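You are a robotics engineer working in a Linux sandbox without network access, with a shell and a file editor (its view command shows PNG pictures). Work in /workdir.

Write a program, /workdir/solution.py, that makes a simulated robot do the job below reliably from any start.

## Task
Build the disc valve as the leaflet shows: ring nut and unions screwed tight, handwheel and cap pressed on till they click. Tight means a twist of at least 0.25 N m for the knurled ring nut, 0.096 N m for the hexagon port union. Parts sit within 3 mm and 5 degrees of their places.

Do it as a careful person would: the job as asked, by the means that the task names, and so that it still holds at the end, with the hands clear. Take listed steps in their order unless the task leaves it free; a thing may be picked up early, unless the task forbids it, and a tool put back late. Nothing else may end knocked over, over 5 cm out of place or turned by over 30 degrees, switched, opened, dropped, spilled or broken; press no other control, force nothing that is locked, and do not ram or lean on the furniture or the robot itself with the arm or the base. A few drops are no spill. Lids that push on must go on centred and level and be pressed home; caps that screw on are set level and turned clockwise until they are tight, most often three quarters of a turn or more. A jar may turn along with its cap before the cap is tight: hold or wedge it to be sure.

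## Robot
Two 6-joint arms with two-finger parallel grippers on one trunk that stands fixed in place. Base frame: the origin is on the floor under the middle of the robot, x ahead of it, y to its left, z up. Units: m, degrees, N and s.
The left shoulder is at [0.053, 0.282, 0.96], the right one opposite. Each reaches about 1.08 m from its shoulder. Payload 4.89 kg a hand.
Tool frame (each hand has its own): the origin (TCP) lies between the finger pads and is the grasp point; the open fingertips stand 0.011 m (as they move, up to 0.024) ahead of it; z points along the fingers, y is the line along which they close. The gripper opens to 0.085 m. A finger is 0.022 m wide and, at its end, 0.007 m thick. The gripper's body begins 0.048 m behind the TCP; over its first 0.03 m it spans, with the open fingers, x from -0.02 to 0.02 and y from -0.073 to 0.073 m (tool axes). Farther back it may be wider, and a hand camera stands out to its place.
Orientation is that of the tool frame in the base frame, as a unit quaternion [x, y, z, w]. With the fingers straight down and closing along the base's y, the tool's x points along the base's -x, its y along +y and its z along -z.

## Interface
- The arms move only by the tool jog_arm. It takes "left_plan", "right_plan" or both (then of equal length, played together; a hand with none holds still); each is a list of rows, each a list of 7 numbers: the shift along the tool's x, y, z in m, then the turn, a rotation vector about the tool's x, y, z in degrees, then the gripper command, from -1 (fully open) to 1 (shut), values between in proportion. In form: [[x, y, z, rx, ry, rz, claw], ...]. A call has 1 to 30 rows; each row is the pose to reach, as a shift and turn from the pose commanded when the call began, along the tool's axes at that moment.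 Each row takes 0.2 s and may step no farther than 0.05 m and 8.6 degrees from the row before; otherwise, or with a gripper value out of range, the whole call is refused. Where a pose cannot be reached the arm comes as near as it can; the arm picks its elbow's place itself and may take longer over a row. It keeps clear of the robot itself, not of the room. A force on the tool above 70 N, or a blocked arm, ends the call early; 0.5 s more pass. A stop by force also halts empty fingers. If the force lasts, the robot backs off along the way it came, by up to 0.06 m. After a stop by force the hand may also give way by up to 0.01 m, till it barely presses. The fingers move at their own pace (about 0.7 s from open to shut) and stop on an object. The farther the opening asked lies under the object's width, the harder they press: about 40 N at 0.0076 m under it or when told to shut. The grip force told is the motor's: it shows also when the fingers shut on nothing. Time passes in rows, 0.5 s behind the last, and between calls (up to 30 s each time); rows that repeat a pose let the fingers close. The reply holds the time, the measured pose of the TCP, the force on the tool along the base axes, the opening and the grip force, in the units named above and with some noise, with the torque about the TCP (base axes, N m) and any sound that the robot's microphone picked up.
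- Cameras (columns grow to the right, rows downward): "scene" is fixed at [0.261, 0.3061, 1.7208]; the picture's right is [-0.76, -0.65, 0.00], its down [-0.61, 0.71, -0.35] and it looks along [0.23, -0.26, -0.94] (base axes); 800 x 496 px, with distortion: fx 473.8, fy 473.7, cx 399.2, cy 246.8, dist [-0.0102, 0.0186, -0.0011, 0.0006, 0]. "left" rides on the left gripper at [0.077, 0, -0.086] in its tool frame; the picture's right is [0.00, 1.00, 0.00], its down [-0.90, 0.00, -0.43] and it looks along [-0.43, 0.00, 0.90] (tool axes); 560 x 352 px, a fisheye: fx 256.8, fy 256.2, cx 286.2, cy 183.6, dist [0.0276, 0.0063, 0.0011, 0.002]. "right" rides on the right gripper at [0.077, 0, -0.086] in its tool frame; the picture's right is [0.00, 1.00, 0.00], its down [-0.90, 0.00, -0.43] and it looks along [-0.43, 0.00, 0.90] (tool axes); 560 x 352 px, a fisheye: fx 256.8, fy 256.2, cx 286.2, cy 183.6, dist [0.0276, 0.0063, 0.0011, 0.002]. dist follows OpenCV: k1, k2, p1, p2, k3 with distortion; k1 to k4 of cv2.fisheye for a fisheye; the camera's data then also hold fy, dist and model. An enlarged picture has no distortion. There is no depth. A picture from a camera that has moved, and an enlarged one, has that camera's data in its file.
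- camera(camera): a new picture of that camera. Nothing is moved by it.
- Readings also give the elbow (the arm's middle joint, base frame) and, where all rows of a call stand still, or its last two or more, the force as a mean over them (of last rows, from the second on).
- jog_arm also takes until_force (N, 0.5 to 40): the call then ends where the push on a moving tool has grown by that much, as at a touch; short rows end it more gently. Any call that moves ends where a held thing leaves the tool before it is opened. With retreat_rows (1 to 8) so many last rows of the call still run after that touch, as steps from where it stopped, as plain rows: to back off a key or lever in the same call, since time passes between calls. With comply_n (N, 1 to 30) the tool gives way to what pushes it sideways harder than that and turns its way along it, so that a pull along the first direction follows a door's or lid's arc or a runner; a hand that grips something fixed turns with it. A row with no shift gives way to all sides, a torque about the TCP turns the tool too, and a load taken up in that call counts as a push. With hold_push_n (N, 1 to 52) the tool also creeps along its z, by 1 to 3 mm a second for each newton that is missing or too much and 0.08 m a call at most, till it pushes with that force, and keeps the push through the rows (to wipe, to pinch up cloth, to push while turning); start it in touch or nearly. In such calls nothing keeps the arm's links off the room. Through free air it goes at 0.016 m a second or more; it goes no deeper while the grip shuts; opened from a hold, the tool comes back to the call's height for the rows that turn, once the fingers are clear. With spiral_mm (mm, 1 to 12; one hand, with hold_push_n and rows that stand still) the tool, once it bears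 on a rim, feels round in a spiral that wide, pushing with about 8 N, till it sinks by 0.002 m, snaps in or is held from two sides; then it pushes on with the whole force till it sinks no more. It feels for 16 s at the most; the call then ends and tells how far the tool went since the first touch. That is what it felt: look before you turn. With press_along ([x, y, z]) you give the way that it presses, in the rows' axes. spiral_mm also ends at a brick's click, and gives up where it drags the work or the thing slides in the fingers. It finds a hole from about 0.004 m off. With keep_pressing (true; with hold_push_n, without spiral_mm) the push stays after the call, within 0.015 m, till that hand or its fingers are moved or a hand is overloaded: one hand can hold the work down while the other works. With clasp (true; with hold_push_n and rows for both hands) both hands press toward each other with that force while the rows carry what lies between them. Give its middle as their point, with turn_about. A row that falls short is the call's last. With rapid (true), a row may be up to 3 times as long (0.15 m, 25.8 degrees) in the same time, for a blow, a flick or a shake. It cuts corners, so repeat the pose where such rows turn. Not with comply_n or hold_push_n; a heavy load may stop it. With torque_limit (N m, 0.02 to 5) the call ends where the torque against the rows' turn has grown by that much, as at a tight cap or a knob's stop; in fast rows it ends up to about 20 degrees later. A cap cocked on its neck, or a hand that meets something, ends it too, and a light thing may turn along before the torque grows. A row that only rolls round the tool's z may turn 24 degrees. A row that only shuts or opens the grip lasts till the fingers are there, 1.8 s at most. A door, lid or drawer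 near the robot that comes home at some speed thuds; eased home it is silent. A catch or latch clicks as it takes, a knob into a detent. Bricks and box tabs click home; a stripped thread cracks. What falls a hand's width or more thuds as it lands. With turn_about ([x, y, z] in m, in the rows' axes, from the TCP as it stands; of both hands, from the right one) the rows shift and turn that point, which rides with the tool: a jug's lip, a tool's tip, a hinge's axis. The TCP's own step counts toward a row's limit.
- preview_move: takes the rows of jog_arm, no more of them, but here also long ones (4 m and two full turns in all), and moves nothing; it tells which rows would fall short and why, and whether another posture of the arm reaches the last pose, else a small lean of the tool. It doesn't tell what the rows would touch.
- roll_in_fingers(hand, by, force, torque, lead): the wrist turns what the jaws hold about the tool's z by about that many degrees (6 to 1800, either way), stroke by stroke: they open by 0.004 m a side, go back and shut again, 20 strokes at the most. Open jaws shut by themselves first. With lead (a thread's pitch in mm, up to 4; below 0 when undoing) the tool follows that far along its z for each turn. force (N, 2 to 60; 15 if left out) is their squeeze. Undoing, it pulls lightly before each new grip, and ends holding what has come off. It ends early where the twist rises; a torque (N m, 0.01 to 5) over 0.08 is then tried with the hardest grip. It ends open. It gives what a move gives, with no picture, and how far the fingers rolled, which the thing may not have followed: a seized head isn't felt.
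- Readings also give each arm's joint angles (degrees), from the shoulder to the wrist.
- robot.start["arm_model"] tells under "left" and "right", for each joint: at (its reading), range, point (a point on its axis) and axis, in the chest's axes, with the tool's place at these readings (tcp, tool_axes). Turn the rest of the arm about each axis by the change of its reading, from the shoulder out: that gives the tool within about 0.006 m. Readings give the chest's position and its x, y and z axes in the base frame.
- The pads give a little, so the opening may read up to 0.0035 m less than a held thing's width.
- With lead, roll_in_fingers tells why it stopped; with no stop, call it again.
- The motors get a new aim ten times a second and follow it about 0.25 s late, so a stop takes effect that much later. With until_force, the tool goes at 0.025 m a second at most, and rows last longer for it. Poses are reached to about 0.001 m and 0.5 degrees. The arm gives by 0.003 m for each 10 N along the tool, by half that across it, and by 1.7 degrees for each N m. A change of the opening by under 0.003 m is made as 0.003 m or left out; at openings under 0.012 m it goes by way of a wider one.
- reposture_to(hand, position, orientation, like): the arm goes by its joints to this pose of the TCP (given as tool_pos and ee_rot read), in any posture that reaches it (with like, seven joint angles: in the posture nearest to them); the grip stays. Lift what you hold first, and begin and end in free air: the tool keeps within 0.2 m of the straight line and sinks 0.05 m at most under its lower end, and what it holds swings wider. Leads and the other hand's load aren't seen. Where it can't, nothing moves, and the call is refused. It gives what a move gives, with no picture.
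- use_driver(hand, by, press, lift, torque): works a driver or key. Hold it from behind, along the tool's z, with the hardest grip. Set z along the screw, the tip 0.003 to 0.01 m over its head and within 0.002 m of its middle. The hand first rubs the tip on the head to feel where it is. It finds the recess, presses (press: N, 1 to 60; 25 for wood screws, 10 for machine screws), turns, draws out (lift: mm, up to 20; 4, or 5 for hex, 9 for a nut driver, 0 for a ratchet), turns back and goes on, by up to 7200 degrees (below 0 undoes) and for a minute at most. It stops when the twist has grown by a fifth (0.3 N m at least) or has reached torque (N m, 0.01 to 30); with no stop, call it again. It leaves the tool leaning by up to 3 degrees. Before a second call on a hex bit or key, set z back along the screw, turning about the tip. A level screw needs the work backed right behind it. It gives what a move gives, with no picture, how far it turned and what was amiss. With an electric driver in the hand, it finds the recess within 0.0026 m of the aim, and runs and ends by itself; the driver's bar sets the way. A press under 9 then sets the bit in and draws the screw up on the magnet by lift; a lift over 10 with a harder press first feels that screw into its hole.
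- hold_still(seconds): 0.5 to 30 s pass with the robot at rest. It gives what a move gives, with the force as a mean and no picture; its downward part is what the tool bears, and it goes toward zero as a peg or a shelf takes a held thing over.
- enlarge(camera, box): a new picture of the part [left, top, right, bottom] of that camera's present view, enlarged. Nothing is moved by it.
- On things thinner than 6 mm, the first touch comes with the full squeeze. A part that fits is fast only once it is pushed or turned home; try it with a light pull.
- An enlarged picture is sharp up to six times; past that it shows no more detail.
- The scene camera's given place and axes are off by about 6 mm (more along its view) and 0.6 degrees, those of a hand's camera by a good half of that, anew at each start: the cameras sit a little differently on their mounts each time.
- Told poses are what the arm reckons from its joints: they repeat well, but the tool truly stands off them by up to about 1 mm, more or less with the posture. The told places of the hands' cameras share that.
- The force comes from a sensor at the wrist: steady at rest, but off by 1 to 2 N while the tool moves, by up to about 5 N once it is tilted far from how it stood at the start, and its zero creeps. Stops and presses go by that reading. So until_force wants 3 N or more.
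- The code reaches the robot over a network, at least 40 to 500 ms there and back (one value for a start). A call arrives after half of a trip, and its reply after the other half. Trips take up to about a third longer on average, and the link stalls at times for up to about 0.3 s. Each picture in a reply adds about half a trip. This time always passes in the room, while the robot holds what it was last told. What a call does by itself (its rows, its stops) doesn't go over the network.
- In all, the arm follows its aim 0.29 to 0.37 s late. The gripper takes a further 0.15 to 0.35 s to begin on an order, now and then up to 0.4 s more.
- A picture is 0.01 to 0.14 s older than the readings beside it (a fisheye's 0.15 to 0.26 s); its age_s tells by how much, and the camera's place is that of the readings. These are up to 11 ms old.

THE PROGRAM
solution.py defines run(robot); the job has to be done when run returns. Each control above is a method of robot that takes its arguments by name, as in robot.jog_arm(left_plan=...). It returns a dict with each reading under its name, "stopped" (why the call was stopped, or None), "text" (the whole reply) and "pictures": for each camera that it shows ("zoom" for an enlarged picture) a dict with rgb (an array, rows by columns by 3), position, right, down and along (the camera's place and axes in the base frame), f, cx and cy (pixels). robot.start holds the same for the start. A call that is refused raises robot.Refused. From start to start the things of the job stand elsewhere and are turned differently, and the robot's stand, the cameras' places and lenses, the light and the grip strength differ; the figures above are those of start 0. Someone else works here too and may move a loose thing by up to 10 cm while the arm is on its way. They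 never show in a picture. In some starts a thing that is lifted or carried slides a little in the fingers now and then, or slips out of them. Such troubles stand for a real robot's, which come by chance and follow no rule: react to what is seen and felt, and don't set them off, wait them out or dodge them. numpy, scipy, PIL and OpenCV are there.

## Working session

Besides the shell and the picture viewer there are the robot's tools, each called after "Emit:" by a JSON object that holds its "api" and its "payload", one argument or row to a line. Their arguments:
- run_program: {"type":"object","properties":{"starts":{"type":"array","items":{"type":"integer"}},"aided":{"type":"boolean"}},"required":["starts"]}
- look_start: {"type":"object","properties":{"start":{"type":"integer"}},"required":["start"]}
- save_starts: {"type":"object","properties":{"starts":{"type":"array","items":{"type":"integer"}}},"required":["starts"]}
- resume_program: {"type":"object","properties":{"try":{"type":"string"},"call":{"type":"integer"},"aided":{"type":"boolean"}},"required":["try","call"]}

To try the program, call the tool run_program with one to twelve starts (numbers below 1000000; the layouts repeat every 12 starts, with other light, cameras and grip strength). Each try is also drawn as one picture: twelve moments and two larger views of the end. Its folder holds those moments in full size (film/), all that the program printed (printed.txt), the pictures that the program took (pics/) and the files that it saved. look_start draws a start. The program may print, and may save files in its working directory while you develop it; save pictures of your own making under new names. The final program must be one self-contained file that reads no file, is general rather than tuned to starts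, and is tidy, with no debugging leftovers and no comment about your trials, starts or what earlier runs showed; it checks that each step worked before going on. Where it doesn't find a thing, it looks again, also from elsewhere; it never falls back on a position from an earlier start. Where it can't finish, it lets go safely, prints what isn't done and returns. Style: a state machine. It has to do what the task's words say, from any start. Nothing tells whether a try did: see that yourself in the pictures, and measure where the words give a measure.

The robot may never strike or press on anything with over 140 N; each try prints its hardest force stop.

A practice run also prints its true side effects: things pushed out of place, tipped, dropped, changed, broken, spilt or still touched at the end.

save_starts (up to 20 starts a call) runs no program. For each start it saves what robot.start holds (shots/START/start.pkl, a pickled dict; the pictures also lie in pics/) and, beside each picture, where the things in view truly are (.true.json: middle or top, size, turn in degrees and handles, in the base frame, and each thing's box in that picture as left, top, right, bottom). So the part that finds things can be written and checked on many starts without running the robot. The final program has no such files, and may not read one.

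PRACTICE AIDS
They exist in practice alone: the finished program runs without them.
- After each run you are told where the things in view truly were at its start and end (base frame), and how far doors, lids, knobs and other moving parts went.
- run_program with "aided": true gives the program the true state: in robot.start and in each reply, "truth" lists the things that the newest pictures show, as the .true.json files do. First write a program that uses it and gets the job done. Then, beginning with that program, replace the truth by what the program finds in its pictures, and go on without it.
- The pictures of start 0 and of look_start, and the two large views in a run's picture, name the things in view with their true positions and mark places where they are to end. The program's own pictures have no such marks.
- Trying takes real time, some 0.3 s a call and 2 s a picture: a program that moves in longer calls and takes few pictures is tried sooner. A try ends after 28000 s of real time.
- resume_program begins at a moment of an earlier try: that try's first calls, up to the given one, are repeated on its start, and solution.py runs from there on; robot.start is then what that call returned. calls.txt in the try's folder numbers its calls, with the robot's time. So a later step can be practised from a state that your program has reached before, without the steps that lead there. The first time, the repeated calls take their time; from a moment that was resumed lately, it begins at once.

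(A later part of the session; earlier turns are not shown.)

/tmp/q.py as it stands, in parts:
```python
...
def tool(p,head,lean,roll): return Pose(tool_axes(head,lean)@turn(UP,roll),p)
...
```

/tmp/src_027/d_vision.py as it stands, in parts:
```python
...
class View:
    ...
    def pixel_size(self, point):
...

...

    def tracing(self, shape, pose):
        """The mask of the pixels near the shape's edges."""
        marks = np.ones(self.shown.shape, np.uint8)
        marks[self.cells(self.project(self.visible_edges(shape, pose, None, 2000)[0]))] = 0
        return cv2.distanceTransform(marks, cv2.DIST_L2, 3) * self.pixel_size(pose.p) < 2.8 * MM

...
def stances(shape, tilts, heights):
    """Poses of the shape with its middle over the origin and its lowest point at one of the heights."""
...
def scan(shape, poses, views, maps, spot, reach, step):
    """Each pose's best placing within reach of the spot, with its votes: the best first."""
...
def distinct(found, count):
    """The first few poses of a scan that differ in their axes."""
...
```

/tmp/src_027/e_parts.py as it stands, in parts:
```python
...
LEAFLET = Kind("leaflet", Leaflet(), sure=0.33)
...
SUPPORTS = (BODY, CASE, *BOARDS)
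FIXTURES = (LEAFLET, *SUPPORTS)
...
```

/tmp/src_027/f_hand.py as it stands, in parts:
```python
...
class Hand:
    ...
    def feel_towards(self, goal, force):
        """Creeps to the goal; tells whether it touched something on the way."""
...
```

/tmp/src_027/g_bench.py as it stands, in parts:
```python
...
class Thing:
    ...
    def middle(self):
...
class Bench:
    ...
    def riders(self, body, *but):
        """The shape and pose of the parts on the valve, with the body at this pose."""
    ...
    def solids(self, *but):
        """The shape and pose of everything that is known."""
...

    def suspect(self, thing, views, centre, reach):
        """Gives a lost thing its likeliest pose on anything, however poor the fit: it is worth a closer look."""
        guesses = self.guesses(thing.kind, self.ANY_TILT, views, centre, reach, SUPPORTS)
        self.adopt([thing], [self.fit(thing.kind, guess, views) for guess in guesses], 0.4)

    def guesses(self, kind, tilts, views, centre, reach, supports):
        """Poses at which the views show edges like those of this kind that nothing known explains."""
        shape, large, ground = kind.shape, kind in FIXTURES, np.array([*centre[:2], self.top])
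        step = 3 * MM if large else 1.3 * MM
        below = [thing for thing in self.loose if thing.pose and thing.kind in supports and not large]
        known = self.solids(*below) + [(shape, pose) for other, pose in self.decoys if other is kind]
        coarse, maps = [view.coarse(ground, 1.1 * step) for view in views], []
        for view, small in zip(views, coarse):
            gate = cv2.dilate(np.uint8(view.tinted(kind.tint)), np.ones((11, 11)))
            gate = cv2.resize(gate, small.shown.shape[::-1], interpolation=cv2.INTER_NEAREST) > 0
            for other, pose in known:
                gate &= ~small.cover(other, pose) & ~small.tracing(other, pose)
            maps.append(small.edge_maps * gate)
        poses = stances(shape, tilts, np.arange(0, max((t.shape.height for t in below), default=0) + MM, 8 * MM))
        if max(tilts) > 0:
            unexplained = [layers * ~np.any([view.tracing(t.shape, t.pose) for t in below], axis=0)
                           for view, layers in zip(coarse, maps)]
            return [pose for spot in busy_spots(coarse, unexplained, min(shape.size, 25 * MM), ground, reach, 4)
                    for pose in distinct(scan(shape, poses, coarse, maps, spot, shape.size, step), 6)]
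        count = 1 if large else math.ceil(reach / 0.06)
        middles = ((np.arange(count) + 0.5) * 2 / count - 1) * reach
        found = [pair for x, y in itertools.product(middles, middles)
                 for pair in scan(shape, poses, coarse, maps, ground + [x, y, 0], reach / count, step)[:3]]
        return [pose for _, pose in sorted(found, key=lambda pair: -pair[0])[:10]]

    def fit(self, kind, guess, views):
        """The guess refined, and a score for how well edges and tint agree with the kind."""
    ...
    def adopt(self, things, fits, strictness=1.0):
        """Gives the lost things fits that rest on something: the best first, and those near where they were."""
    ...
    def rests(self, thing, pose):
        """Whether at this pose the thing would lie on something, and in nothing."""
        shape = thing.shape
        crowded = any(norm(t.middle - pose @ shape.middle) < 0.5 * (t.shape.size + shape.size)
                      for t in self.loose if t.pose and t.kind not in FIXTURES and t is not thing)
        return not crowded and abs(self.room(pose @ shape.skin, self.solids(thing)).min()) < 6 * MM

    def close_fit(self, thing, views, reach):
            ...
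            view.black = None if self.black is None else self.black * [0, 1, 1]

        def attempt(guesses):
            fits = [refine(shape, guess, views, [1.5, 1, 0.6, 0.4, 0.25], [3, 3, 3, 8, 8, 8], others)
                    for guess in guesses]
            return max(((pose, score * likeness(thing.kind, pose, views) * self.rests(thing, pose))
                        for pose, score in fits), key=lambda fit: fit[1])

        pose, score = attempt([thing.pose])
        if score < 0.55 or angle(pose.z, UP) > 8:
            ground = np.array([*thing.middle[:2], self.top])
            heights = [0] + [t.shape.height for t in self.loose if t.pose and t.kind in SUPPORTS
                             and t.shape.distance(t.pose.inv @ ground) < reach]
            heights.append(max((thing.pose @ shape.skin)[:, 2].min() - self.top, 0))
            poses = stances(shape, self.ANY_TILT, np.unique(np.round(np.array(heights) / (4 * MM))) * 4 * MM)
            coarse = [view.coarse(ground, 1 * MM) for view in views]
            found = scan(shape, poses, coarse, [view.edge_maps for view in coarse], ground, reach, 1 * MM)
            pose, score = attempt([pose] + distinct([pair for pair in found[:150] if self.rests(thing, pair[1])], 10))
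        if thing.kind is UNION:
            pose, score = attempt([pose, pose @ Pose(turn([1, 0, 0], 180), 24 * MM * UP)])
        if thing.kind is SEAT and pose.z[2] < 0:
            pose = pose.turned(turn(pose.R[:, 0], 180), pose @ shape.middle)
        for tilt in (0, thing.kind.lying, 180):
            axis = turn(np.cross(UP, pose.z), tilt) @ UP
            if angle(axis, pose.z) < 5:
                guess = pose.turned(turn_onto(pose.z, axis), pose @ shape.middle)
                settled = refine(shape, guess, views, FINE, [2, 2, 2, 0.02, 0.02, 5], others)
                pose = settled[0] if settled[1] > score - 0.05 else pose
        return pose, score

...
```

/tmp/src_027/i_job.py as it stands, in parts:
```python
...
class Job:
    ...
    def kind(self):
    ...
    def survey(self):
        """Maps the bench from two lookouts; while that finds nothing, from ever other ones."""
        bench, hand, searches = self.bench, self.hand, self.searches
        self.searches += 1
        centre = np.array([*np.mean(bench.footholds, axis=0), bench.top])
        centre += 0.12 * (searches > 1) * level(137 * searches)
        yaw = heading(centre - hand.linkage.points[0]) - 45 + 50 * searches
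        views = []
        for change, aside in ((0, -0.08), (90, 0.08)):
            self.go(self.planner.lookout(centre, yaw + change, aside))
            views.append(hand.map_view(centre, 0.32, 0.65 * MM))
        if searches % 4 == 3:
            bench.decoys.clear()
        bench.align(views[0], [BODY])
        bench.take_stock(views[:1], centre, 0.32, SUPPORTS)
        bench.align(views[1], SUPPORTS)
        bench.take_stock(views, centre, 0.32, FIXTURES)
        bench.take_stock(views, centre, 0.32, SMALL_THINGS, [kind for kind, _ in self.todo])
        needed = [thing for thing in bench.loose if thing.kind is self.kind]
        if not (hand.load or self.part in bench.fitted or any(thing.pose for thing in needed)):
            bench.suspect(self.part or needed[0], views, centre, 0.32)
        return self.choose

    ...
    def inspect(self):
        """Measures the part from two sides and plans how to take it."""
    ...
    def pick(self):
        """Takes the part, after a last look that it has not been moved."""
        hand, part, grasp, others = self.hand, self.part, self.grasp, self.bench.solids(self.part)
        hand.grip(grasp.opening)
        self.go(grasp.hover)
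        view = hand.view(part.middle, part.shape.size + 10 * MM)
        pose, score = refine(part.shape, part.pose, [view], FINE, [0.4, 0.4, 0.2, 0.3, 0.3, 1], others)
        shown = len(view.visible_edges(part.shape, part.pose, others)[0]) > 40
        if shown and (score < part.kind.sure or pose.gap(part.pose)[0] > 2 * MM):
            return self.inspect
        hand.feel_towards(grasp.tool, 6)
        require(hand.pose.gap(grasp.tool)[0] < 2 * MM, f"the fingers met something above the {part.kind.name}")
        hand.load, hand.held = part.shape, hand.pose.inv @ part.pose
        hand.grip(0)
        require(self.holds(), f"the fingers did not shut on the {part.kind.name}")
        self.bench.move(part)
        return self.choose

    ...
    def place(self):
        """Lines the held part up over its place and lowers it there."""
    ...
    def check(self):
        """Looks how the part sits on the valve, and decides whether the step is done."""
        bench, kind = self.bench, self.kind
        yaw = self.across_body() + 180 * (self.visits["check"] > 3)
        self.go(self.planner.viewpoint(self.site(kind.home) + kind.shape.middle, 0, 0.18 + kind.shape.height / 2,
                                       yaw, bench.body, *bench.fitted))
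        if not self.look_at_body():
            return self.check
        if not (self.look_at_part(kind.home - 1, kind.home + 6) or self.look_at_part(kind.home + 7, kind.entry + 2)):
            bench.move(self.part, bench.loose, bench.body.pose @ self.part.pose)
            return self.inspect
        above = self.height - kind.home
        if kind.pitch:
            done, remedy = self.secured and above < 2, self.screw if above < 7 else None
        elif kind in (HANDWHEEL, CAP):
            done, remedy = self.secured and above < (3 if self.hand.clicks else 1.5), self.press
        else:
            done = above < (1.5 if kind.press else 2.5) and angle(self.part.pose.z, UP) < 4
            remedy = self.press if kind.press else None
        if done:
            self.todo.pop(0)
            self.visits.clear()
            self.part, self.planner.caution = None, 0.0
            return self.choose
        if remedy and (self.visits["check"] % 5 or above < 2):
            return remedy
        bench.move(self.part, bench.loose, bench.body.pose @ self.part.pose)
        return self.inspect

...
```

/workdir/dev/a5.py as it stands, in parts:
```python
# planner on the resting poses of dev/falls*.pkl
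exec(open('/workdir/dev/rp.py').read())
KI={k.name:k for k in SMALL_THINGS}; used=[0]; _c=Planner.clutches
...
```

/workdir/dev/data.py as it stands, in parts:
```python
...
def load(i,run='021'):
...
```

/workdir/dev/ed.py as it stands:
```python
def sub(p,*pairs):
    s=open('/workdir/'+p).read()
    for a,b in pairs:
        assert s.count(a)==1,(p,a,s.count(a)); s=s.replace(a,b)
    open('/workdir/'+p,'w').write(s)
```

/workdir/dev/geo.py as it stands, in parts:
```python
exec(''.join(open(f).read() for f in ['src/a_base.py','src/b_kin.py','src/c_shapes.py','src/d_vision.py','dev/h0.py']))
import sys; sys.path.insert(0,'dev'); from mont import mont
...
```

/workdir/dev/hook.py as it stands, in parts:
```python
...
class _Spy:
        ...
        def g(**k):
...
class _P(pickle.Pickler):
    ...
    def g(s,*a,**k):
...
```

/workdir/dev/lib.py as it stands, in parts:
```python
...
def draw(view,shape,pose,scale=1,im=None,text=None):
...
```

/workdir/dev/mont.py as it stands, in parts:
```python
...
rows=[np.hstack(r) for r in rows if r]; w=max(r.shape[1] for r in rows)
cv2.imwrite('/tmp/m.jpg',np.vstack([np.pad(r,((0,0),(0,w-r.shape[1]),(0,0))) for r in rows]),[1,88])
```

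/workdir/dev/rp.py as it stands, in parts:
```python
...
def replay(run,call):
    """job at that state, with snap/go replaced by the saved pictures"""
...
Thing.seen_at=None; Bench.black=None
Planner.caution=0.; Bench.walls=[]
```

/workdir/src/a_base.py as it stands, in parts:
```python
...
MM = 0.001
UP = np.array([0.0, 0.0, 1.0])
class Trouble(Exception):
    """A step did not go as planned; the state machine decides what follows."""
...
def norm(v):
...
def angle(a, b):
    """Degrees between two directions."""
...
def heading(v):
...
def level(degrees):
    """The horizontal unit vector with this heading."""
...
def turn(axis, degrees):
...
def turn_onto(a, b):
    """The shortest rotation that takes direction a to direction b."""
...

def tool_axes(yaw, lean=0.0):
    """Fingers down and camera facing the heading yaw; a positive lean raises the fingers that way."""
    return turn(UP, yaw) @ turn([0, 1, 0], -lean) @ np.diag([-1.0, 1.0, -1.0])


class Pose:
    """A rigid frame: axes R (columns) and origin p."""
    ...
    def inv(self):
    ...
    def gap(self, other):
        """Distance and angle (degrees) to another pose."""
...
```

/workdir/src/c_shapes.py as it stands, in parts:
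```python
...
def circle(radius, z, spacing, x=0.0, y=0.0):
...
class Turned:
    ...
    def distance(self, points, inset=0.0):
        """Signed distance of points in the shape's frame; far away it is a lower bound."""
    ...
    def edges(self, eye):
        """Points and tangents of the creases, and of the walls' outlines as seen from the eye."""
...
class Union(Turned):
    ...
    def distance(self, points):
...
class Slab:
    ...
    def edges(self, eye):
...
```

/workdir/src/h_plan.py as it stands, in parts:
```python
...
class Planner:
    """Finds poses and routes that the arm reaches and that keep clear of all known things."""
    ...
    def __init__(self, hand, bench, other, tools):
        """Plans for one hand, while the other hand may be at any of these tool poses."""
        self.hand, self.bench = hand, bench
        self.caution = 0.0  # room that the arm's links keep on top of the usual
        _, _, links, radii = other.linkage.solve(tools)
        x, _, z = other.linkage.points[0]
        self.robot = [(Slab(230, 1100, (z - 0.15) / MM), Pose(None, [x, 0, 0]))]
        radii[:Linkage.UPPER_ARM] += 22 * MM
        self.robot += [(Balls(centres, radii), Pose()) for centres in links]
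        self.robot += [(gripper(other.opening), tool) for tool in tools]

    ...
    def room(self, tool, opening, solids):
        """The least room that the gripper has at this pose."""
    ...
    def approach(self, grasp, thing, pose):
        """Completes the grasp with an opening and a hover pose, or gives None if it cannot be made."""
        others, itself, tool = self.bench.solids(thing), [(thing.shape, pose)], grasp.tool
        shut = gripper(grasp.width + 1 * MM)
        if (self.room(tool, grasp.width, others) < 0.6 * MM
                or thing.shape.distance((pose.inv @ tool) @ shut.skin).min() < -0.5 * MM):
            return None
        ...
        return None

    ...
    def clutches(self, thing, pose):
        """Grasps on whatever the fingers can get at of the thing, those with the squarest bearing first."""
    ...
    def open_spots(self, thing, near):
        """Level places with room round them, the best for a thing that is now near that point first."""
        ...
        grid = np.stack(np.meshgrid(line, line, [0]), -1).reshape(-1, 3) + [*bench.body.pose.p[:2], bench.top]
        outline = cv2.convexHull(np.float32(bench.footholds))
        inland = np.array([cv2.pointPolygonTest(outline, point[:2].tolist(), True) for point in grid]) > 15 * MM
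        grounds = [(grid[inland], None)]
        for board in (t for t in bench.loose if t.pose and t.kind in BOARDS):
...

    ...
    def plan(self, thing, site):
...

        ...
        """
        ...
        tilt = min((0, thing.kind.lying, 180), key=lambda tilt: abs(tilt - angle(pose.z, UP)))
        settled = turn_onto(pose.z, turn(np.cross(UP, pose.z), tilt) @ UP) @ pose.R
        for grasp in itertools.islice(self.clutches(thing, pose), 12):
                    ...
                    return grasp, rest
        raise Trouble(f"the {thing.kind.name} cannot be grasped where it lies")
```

```bash
sleep 30; wc -l /tmp/a.txt /tmp/b.txt; grep -v "fit [0-9]*s$" /tmp/a.txt; echo; grep -v "fit [0-9]*s$" /tmp/b.txt; echo; grep -h "C(" /tmp/a.txt /tmp/b.txt | grep "fit" | awk 'NR>7'
```

```text
  192 /tmp/a.txt
  191 /tmp/b.txt
  383 total
90 cap 179@(49,-38,0) FAIL 9s
139 cap 0@(-16,37,0) FAIL 66s

81 union 91@(-35,-36,0) FAIL 11s
140 cap 180@(28,37,0) FAIL 7s

57 spindle 104@(4,43,0) C(w6+14,l0,a15)106>fit 16s
65 bearing 113@(33,13,24) C(w15+14,l20,a176)112>24>fit 16s
78 union 91@(-38,48,-0) C(w29+14,l22,a155)90>0>fit 10s
92 cap 54@(35,39,0) C(w25+14,l22,a137)90>12>fit 33s
100 seat 144@(-0,-0,25) C(w36+14,l0,a88)180>fit 8s
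101 seat 153@(-1,0,27) C(w36+14,l0,a92)180>fit 6s
112 bearing 28@(1,39,0) C(w5+14,l45,a111)0>fit 27s
127 union 91@(-80,21,-0) C(w15+14,l22,a69)90>0>fit 7s
138 cap 68@(-34,37,0) C(w24+14,l45,a87)90>24>fit 23s
140 cap 179@(35,-18,24) C(w21+14,l22,a89)180>fit 22s
141 cap 68@(-23,38,0) C(w24+14,l45,a91)90>24>fit 21s
143 cap 180@(-43,123,0) C(w24+14,l0,a90)180>fit 4s
150 spindle 119@(-35,-50,0) C(w25+14,l0,a124)106>fit 14s
170 nut 159@(38,53,0) C(w55+10,l0,a72)159>90>24>fit 12s
189 cap 179@(40,-16,24) C(w24+14,l22,a90)180>fit 21s
2 seat 123@(0,0,22) C(w36+14,l0,a84)90>24>fit 8s
4 seat 69@(0,-0,20) C(w10+14,l20,a1)90>24>fit 14s
5 seat 51@(0,-0,22) C(w36+14,l0,a95)90>24>fit 16s
12 bearing 112@(-22,37,0) C(w15+14,l20,a7)112>24>fit 12s
33 union 91@(87,73,0) C(w13+7,l22,a87)90>0>fit 7s
50 seat 132@(-0,0,23) C(w36+14,l0,a89)90>24>fit 8s
59 spindle 129@(-9,-35,0) C(w25+10,l0,a124)106>fit 18s
63 bearing 112@(38,35,0) C(w25+14,l0,a116)112>112>24>fit 19s
73 nut 149@(14,80,1) C(w54+14,l20,a91)180>fit 8s
79 union 93@(-70,-36,-1) C(w20+10,l29,a65)90>0>fit 9s
95 cap 91@(-35,12,24) C(w25+14,l40,a94)90>0>fit 30s
96 seat 50@(65,-36,0) C(w37+10,l29,a100)90>24>fit 17s
97 seat 53@(1,0,22) C(w36+14,l0,a95)90>24>fit 17s
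105 spindle 90@(29,7,12) C(w66+14,l0,a176)106>106>fit 32s
108 bearing 112@(-14,37,0) C(w4+14,l0,a22)112>24>fit 13s
112 bearing 112@(-59,136,0) C(w24+14,l0,a42)112>24>fit 11s
130 union 178@(21,36,0) C(w13+14,l0,a92)180>fit 6s
131 union 91@(33,38,-0) C(w21+14,l45,a28)90>0>fit 9s
141 cap 64@(68,81,0) C(w25+14,l0,a43)64>90>24>fit 19s
143 cap 89@(-22,40,0) C(w26+14,l22,a123)90>12>fit 21s
147 seat 151@(0,-0,27) C(w36+14,l0,a93)180>fit 5s
161 bearing 112@(-15,41,0) C(w25+14,l0,a56)112>24>fit 12s
174 union 107@(-68,58,0) C(w22+14,l20,a45)107>0>fit 6s
177 union 91@(27,149,-0) C(w29+5,l0,a33)90>0>fit 6s
189 cap 84@(32,-24,24) C(w16+14,l0,a174)90>12>fit 26s
190 cap 90@(12,38,0) C(w25+14,l22,a140)90>12>fit 19s
```

```bash
cd /workdir && cat > dev/a6.py <<'E'
exec(open('/workdir/dev/rp.py').read())
ims=[]
for f,i in ((1,90),(1,139),(2,81),(2,140)):
    run,call,name,R,p=pickle.load(open('/workdir/dev/falls%d.pkl'%f,'rb'))[i]; job=replay(run,call); b=job.bench; t=job.part; P=job.planner; t.pose=Pose(R,p)
    im=np.full((500,500,3),255,np.uint8)
    for s,q in b.solids():
        if s is LEAFLET.shape: continue
        for x in (b.body.pose.inv@q)@s.skin: cv2.circle(im,(int(250+x[0]*2200),int(250-x[1]*2200)),1,(0,0,255) if s is t.shape else (int(x[2]*2800),0,0),-1)
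    ims.append(im); n=[0]; ap=Planner.approach
    G=list(itertools.islice(P.clutches(t,t.pose),12)); sp=P.open_spots(t,t.pose.p)
    print(name,len(G),len(sp),[('w%.0f l%.0f'%(g.width*1e3,angle(g.tool.z,-UP))) for g in G])
cv2.imwrite('/tmp/m.jpg',np.hstack(ims))
E
python3 dev/a6.py
```

```text
cap 0 14 []
cap 0 14 []
port union 0 14 []
cap 0 14 []
```

View /tmp/m.jpg

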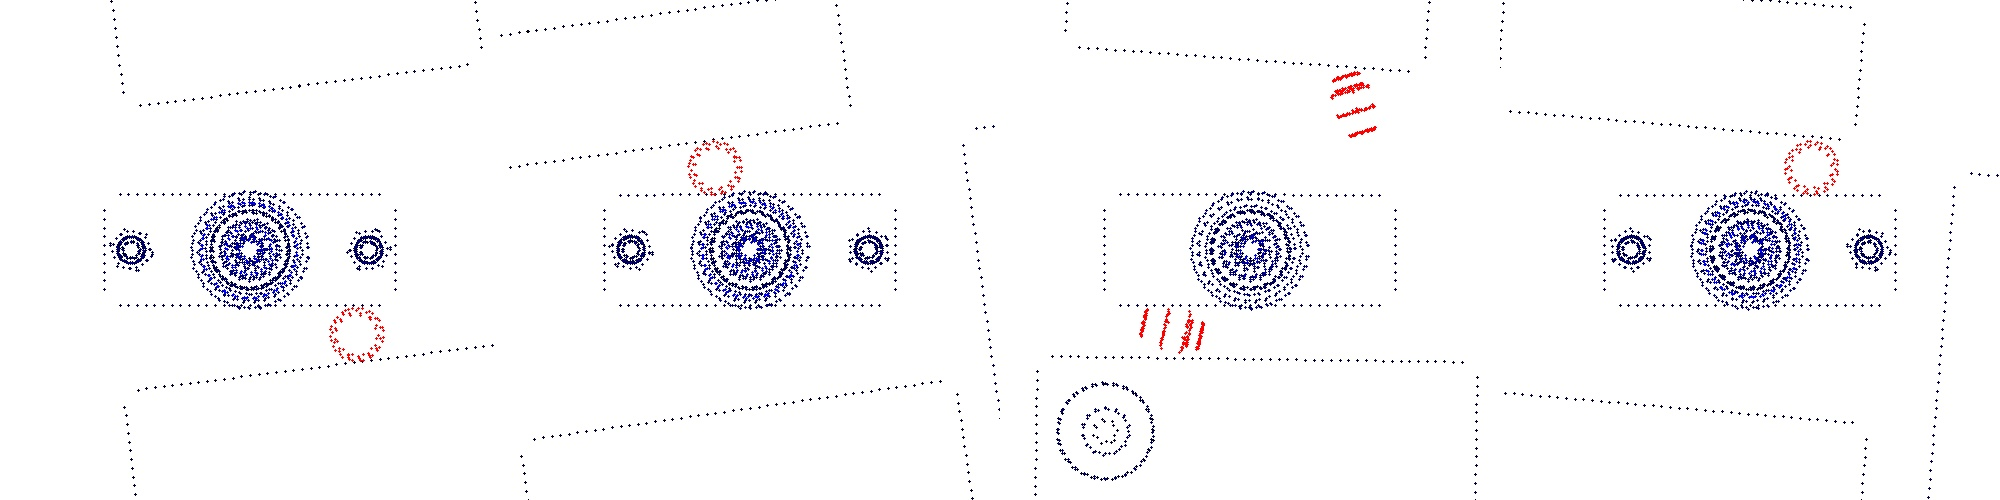

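```bash
cd /workdir && cat > /tmp/e.py <<'E'
exec(open('/workdir/dev/ed.py').read())
sub('src/a_base.py',('''def tool_axes(yaw''','''def tipped(axis, tilt):
    """The direction that leans the same way as the axis, but by this tilt from the vertical."""
    return math.cos(math.radians(tilt)) * UP + math.sin(math.radians(tilt)) * level(heading(axis))


def tool_axes(yaw'''))
sub('src/h_plan.py',('''turn_onto(pose.z, turn(np.cross(UP, pose.z), tilt) @ UP) @ pose.R''','''turn_onto(pose.z, tipped(pose.z, tilt)) @ pose.R'''),
('''        self.caution = 0.0  # room that the arm's links keep on top of the usual
''','''        self.caution = 0.0  # room that the arm's links keep on top of the usual
        self.tried = []  # tool poses of grasps that are not to be made again
'''),
('''        if (self.room(tool, grasp.width, others) < 0.6 * MM
''','''        if (any(np.less(tool.gap(tried), (3 * MM, 7)).all() for tried in self.tried)
                or self.room(tool, grasp.width, others) < 0.6 * MM
'''),
('''        raise Trouble(f"the {thing.kind.name} cannot be grasped''','''        self.tried.clear()
        raise Trouble(f"the {thing.kind.name} cannot be grasped'''))
sub('src/g_bench.py',('''            axis = turn(np.cross(UP, pose.z), tilt) @ UP
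''','''            axis = tipped(pose.z, tilt)
'''),
('''        pose, score = attempt([thing.pose])
        if score < 0.55 or angle(pose.z, UP) > 8:
            ground = np.array([*thing.middle[:2], self.top])
            heights = [0] + [t.shape.height for t in self.loose if t.pose and t.kind in SUPPORTS
                             and t.shape.distance(t.pose.inv @ ground) < reach]
            heights.append(max((thing.pose @ shape.skin)[:, 2].min() - self.top, 0))
            poses = stances(shape, self.ANY_TILT, np.unique(np.round(np.array(heights) / (4 * MM))) * 4 * MM)
            coarse = [view.coarse(ground, 1 * MM) for view in views]
            found = scan(shape, poses, coarse, [view.edge_maps for view in coarse], ground, reach, 1 * MM)
            pose, score = attempt([pose] + distinct([pair for pair in found[:150] if self.rests(thing, pair[1])], 10))
''','''        def search(heights, reach, known):
            coarse = [view.coarse(ground, 1 * MM) for view in views]
            maps = [view.edge_maps * ~np.any([view.tracing(*solid, 1.2 * MM) for solid in known], axis=0)
                    for view in coarse]
            found = scan(shape, stances(shape, self.ANY_TILT, heights), coarse, maps, ground, reach, 1 * MM)
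            return distinct([pair for pair in found[:150] if self.rests(thing, pair[1])], 10)

        ground = np.array([*thing.middle[:2], self.top])
        pose, score = attempt([thing.pose])
        if score < 0.55 or angle(pose.z, UP) > 8:
            heights = [0] + [t.shape.height for t in self.loose if t.pose and t.kind in SUPPORTS
                             and t.shape.distance(t.pose.inv @ ground) < reach]
            heights.append(max((thing.pose @ shape.skin)[:, 2].min() - self.top, 0))
            pose, score = attempt([pose] + search(np.unique(np.round(np.array(heights) / (4 * MM))) * 4 * MM, reach, []))
        if score < thing.kind.sure + 0.15:  # it may lean on something, or lie on the valve
            near = [(other, at) for other, at in others
                    if other is not LEAFLET.shape and other.distance(at.inv @ ground) < 2 * reach]
            highest = max([(at @ other.skin)[:, 2].max() - self.top for other, at in near], default=0)
            pose, score = attempt([pose] + search(np.arange(0, highest + 3 * MM, 5 * MM), 1.4 * reach, near))
'''),
('''        crowded = any(norm(t.middle - pose @ shape.middle) < 0.5 * (t.shape.size + shape.size)
                      for t in self.loose if t.pose and t.kind not in FIXTURES and t is not thing)
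''','''        rivals = [(t.shape, t.pose) for t in self.loose if t.pose and t.kind not in FIXTURES and t is not thing]
        rivals += [rider for rider in self.riders(self.body.pose) if rider[0] is shape]
        crowded = any(norm(at @ other.middle - pose @ shape.middle) < 0.5 * (other.size + shape.size)
                      for other, at in rivals)
'''),
('''    def suspect(self, thing, views, centre, reach):
        """Gives a lost thing its likeliest pose on anything, however poor the fit: it is worth a closer look."""
        guesses = self.guesses(thing.kind, self.ANY_TILT, views, centre, reach, SUPPORTS)
        self.adopt([thing], [self.fit(thing.kind, guess, views) for guess in guesses], 0.4)
''','''    def suspect(self, thing, views, centre, reach, count):
        """Gives a lost thing a pose that is worth a closer look, another one at each count.

        By turns that is a place on the valve near which it was lost, and its best fit among the things, however poor.
        """
        if count % 2 == 0 and self.body.pose and thing.seen_at is not None:
            places = [self.body.pose @ Pose(None, [x * MM, 0, 38 * MM]) for x in (0, -50, 50)]
            places = sorted((norm((place.p - thing.seen_at)[:2]), k, place) for k, place in enumerate(places))
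            if places[0][0] < 0.08:
                thing.pose = places[count // 2 % 3][2]
                return
        guesses = self.guesses(thing.kind, self.ANY_TILT, views, centre, reach, SUPPORTS)
        self.adopt([thing], [self.fit(thing.kind, guess, views) for guess in guesses
                             if self.inland(guess.p) > -40 * MM], 0.4)

    def inland(self, point):
        """How far the point lies within the outline of the footholds; below 0 outside."""
        return cv2.pointPolygonTest(cv2.convexHull(np.float32(self.footholds)), point[:2].tolist(), True)
'''),
('''~small.tracing(other, pose)''','''~small.tracing(other, pose, 2.8 * MM)'''),
('''[layers * ~np.any([view.tracing(t.shape, t.pose) for t in below], axis=0)''','''[layers * ~np.any([view.tracing(t.shape, t.pose, 2.8 * MM) for t in below], axis=0)'''))
sub('src/d_vision.py',('''    def tracing(self, shape, pose):
        """The mask of the pixels near the shape's edges."""''','''    def tracing(self, shape, pose, within):
        """The mask of the pixels within that distance of the shape's edges."""'''),('''self.pixel_size(pose.p) < 2.8 * MM''','''self.pixel_size(pose.p) < within'''))
sub('src/h_plan.py',('''        outline = cv2.convexHull(np.float32(bench.footholds))
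        inland = np.array([cv2.pointPolygonTest(outline, point[:2].tolist(), True) for point in grid]) > 15 * MM
        grounds = [(grid[inland], None)]''','''        grounds = [(grid[[bench.inland(point) > 15 * MM for point in grid]], None)]'''))
sub('src/i_job.py',('''bench.suspect(self.part or needed[0], views, centre, 0.32)''','''bench.suspect(self.part or needed[0], views, centre, 0.32, searches)'''),
('''        hand.feel_towards(grasp.tool, 6)
''','''        self.planner.tried.append(grasp.tool)
        hand.feel_towards(grasp.tool, 6)
'''),
('''            self.part, self.planner.caution = None, 0.0
''','''            self.part, self.planner.caution, self.planner.tried = None, 0.0, []
'''))
E
python3 /tmp/e.py; sed -i 's/^Planner.caution=0.; Bench.walls=\[\]/Planner.caution=0.; Bench.walls=[]; Planner.tried=[]/' dev/rp.py
cat > dev/a7.py <<'E'
exec(open('/workdir/dev/rp.py').read())
ims=[]
for a in sys.argv[1].split(','):
    run,call=a.split(':'); job=replay(run,int(call)); b=job.bench; cf=b.close_fit
    def f(t,views,reach):
        t0=time.time(); r=cf(t,views,reach); m=b.body.pose.inv@(r[0]@t.shape.middle)
        print(a,'%.2f tilt %.0f'%(r[1],angle(r[0].z,UP)),m*1000,'%.0fs'%(time.time()-t0),flush=True); ims.append(np.hstack([draw(v,t.shape,r[0]) for v in views])); raise Trouble
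    b.close_fit=f
    try: job.inspect()
    except Trouble: pass
cv2.imwrite('/tmp/m%s.jpg'%sys.argv[1][-2:],np.vstack(ims))
E
dev/two.sh dev/a7.py 027_start48:54,027_start48:70,027_start48:86 027_start48:103,027_start48:123,027_start48:149,027_start46:101
```

```text
027_start48:54 0.66 tilt 84 [ 0.5683  0.0761 34.579 ] 10s
027_start48:70 0.18 tilt 58 [304.6912   0.1856  13.2469] 10s
027_start48:86 0.16 tilt 61 [ 265.5653 -204.9848   25.6556] 11s
027_start48:103 0.28 tilt 76 [ 292.1978 -191.1412   40.756 ] 9s
027_start48:123 0.18 tilt 49 [  79.8925 -195.8665   23.8901] 10s
027_start48:149 0.60 tilt 84 [ 0.7093 -0.4126 35.2719] 2s
027_start46:101 0.59 tilt 112 [16.7014 35.6183 10.1026] 1s
```

```bash
cd /workdir && awk 'length>120{print FILENAME": "FNR": "length}' src/*.py; python3 - <<'E'
exec(open('/workdir/dev/ed.py').read())
sub('src/g_bench.py',('''            pose, score = attempt([pose] + search(np.unique(np.round(np.array(heights) / (4 * MM))) * 4 * MM, reach, []))
''','''            heights = np.unique(np.round(np.array(heights) / (4 * MM))) * 4 * MM
            pose, score = attempt([pose] + search(heights, reach, []))
'''),('''        """Gives a lost thing a pose that is worth a closer look, another one at each count.

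        By turns that is a place on the valve near which it was lost, and its best fit among the things, however poor.
''','''        """Gives a lost thing a pose that is worth a closer look, another one at each count.

        By turns that is a place on the valve, if it was lost near there, and its best fit, however poor.
'''))
E
awk 'length>120{print FILENAME": "FNR": "length}' src/*.py; dev/mk.sh; rm -rf /tmp/src_028; cp -r src /tmp/src_028
```

```text
src/g_bench.py: 241: 121
2349 solution.py
```

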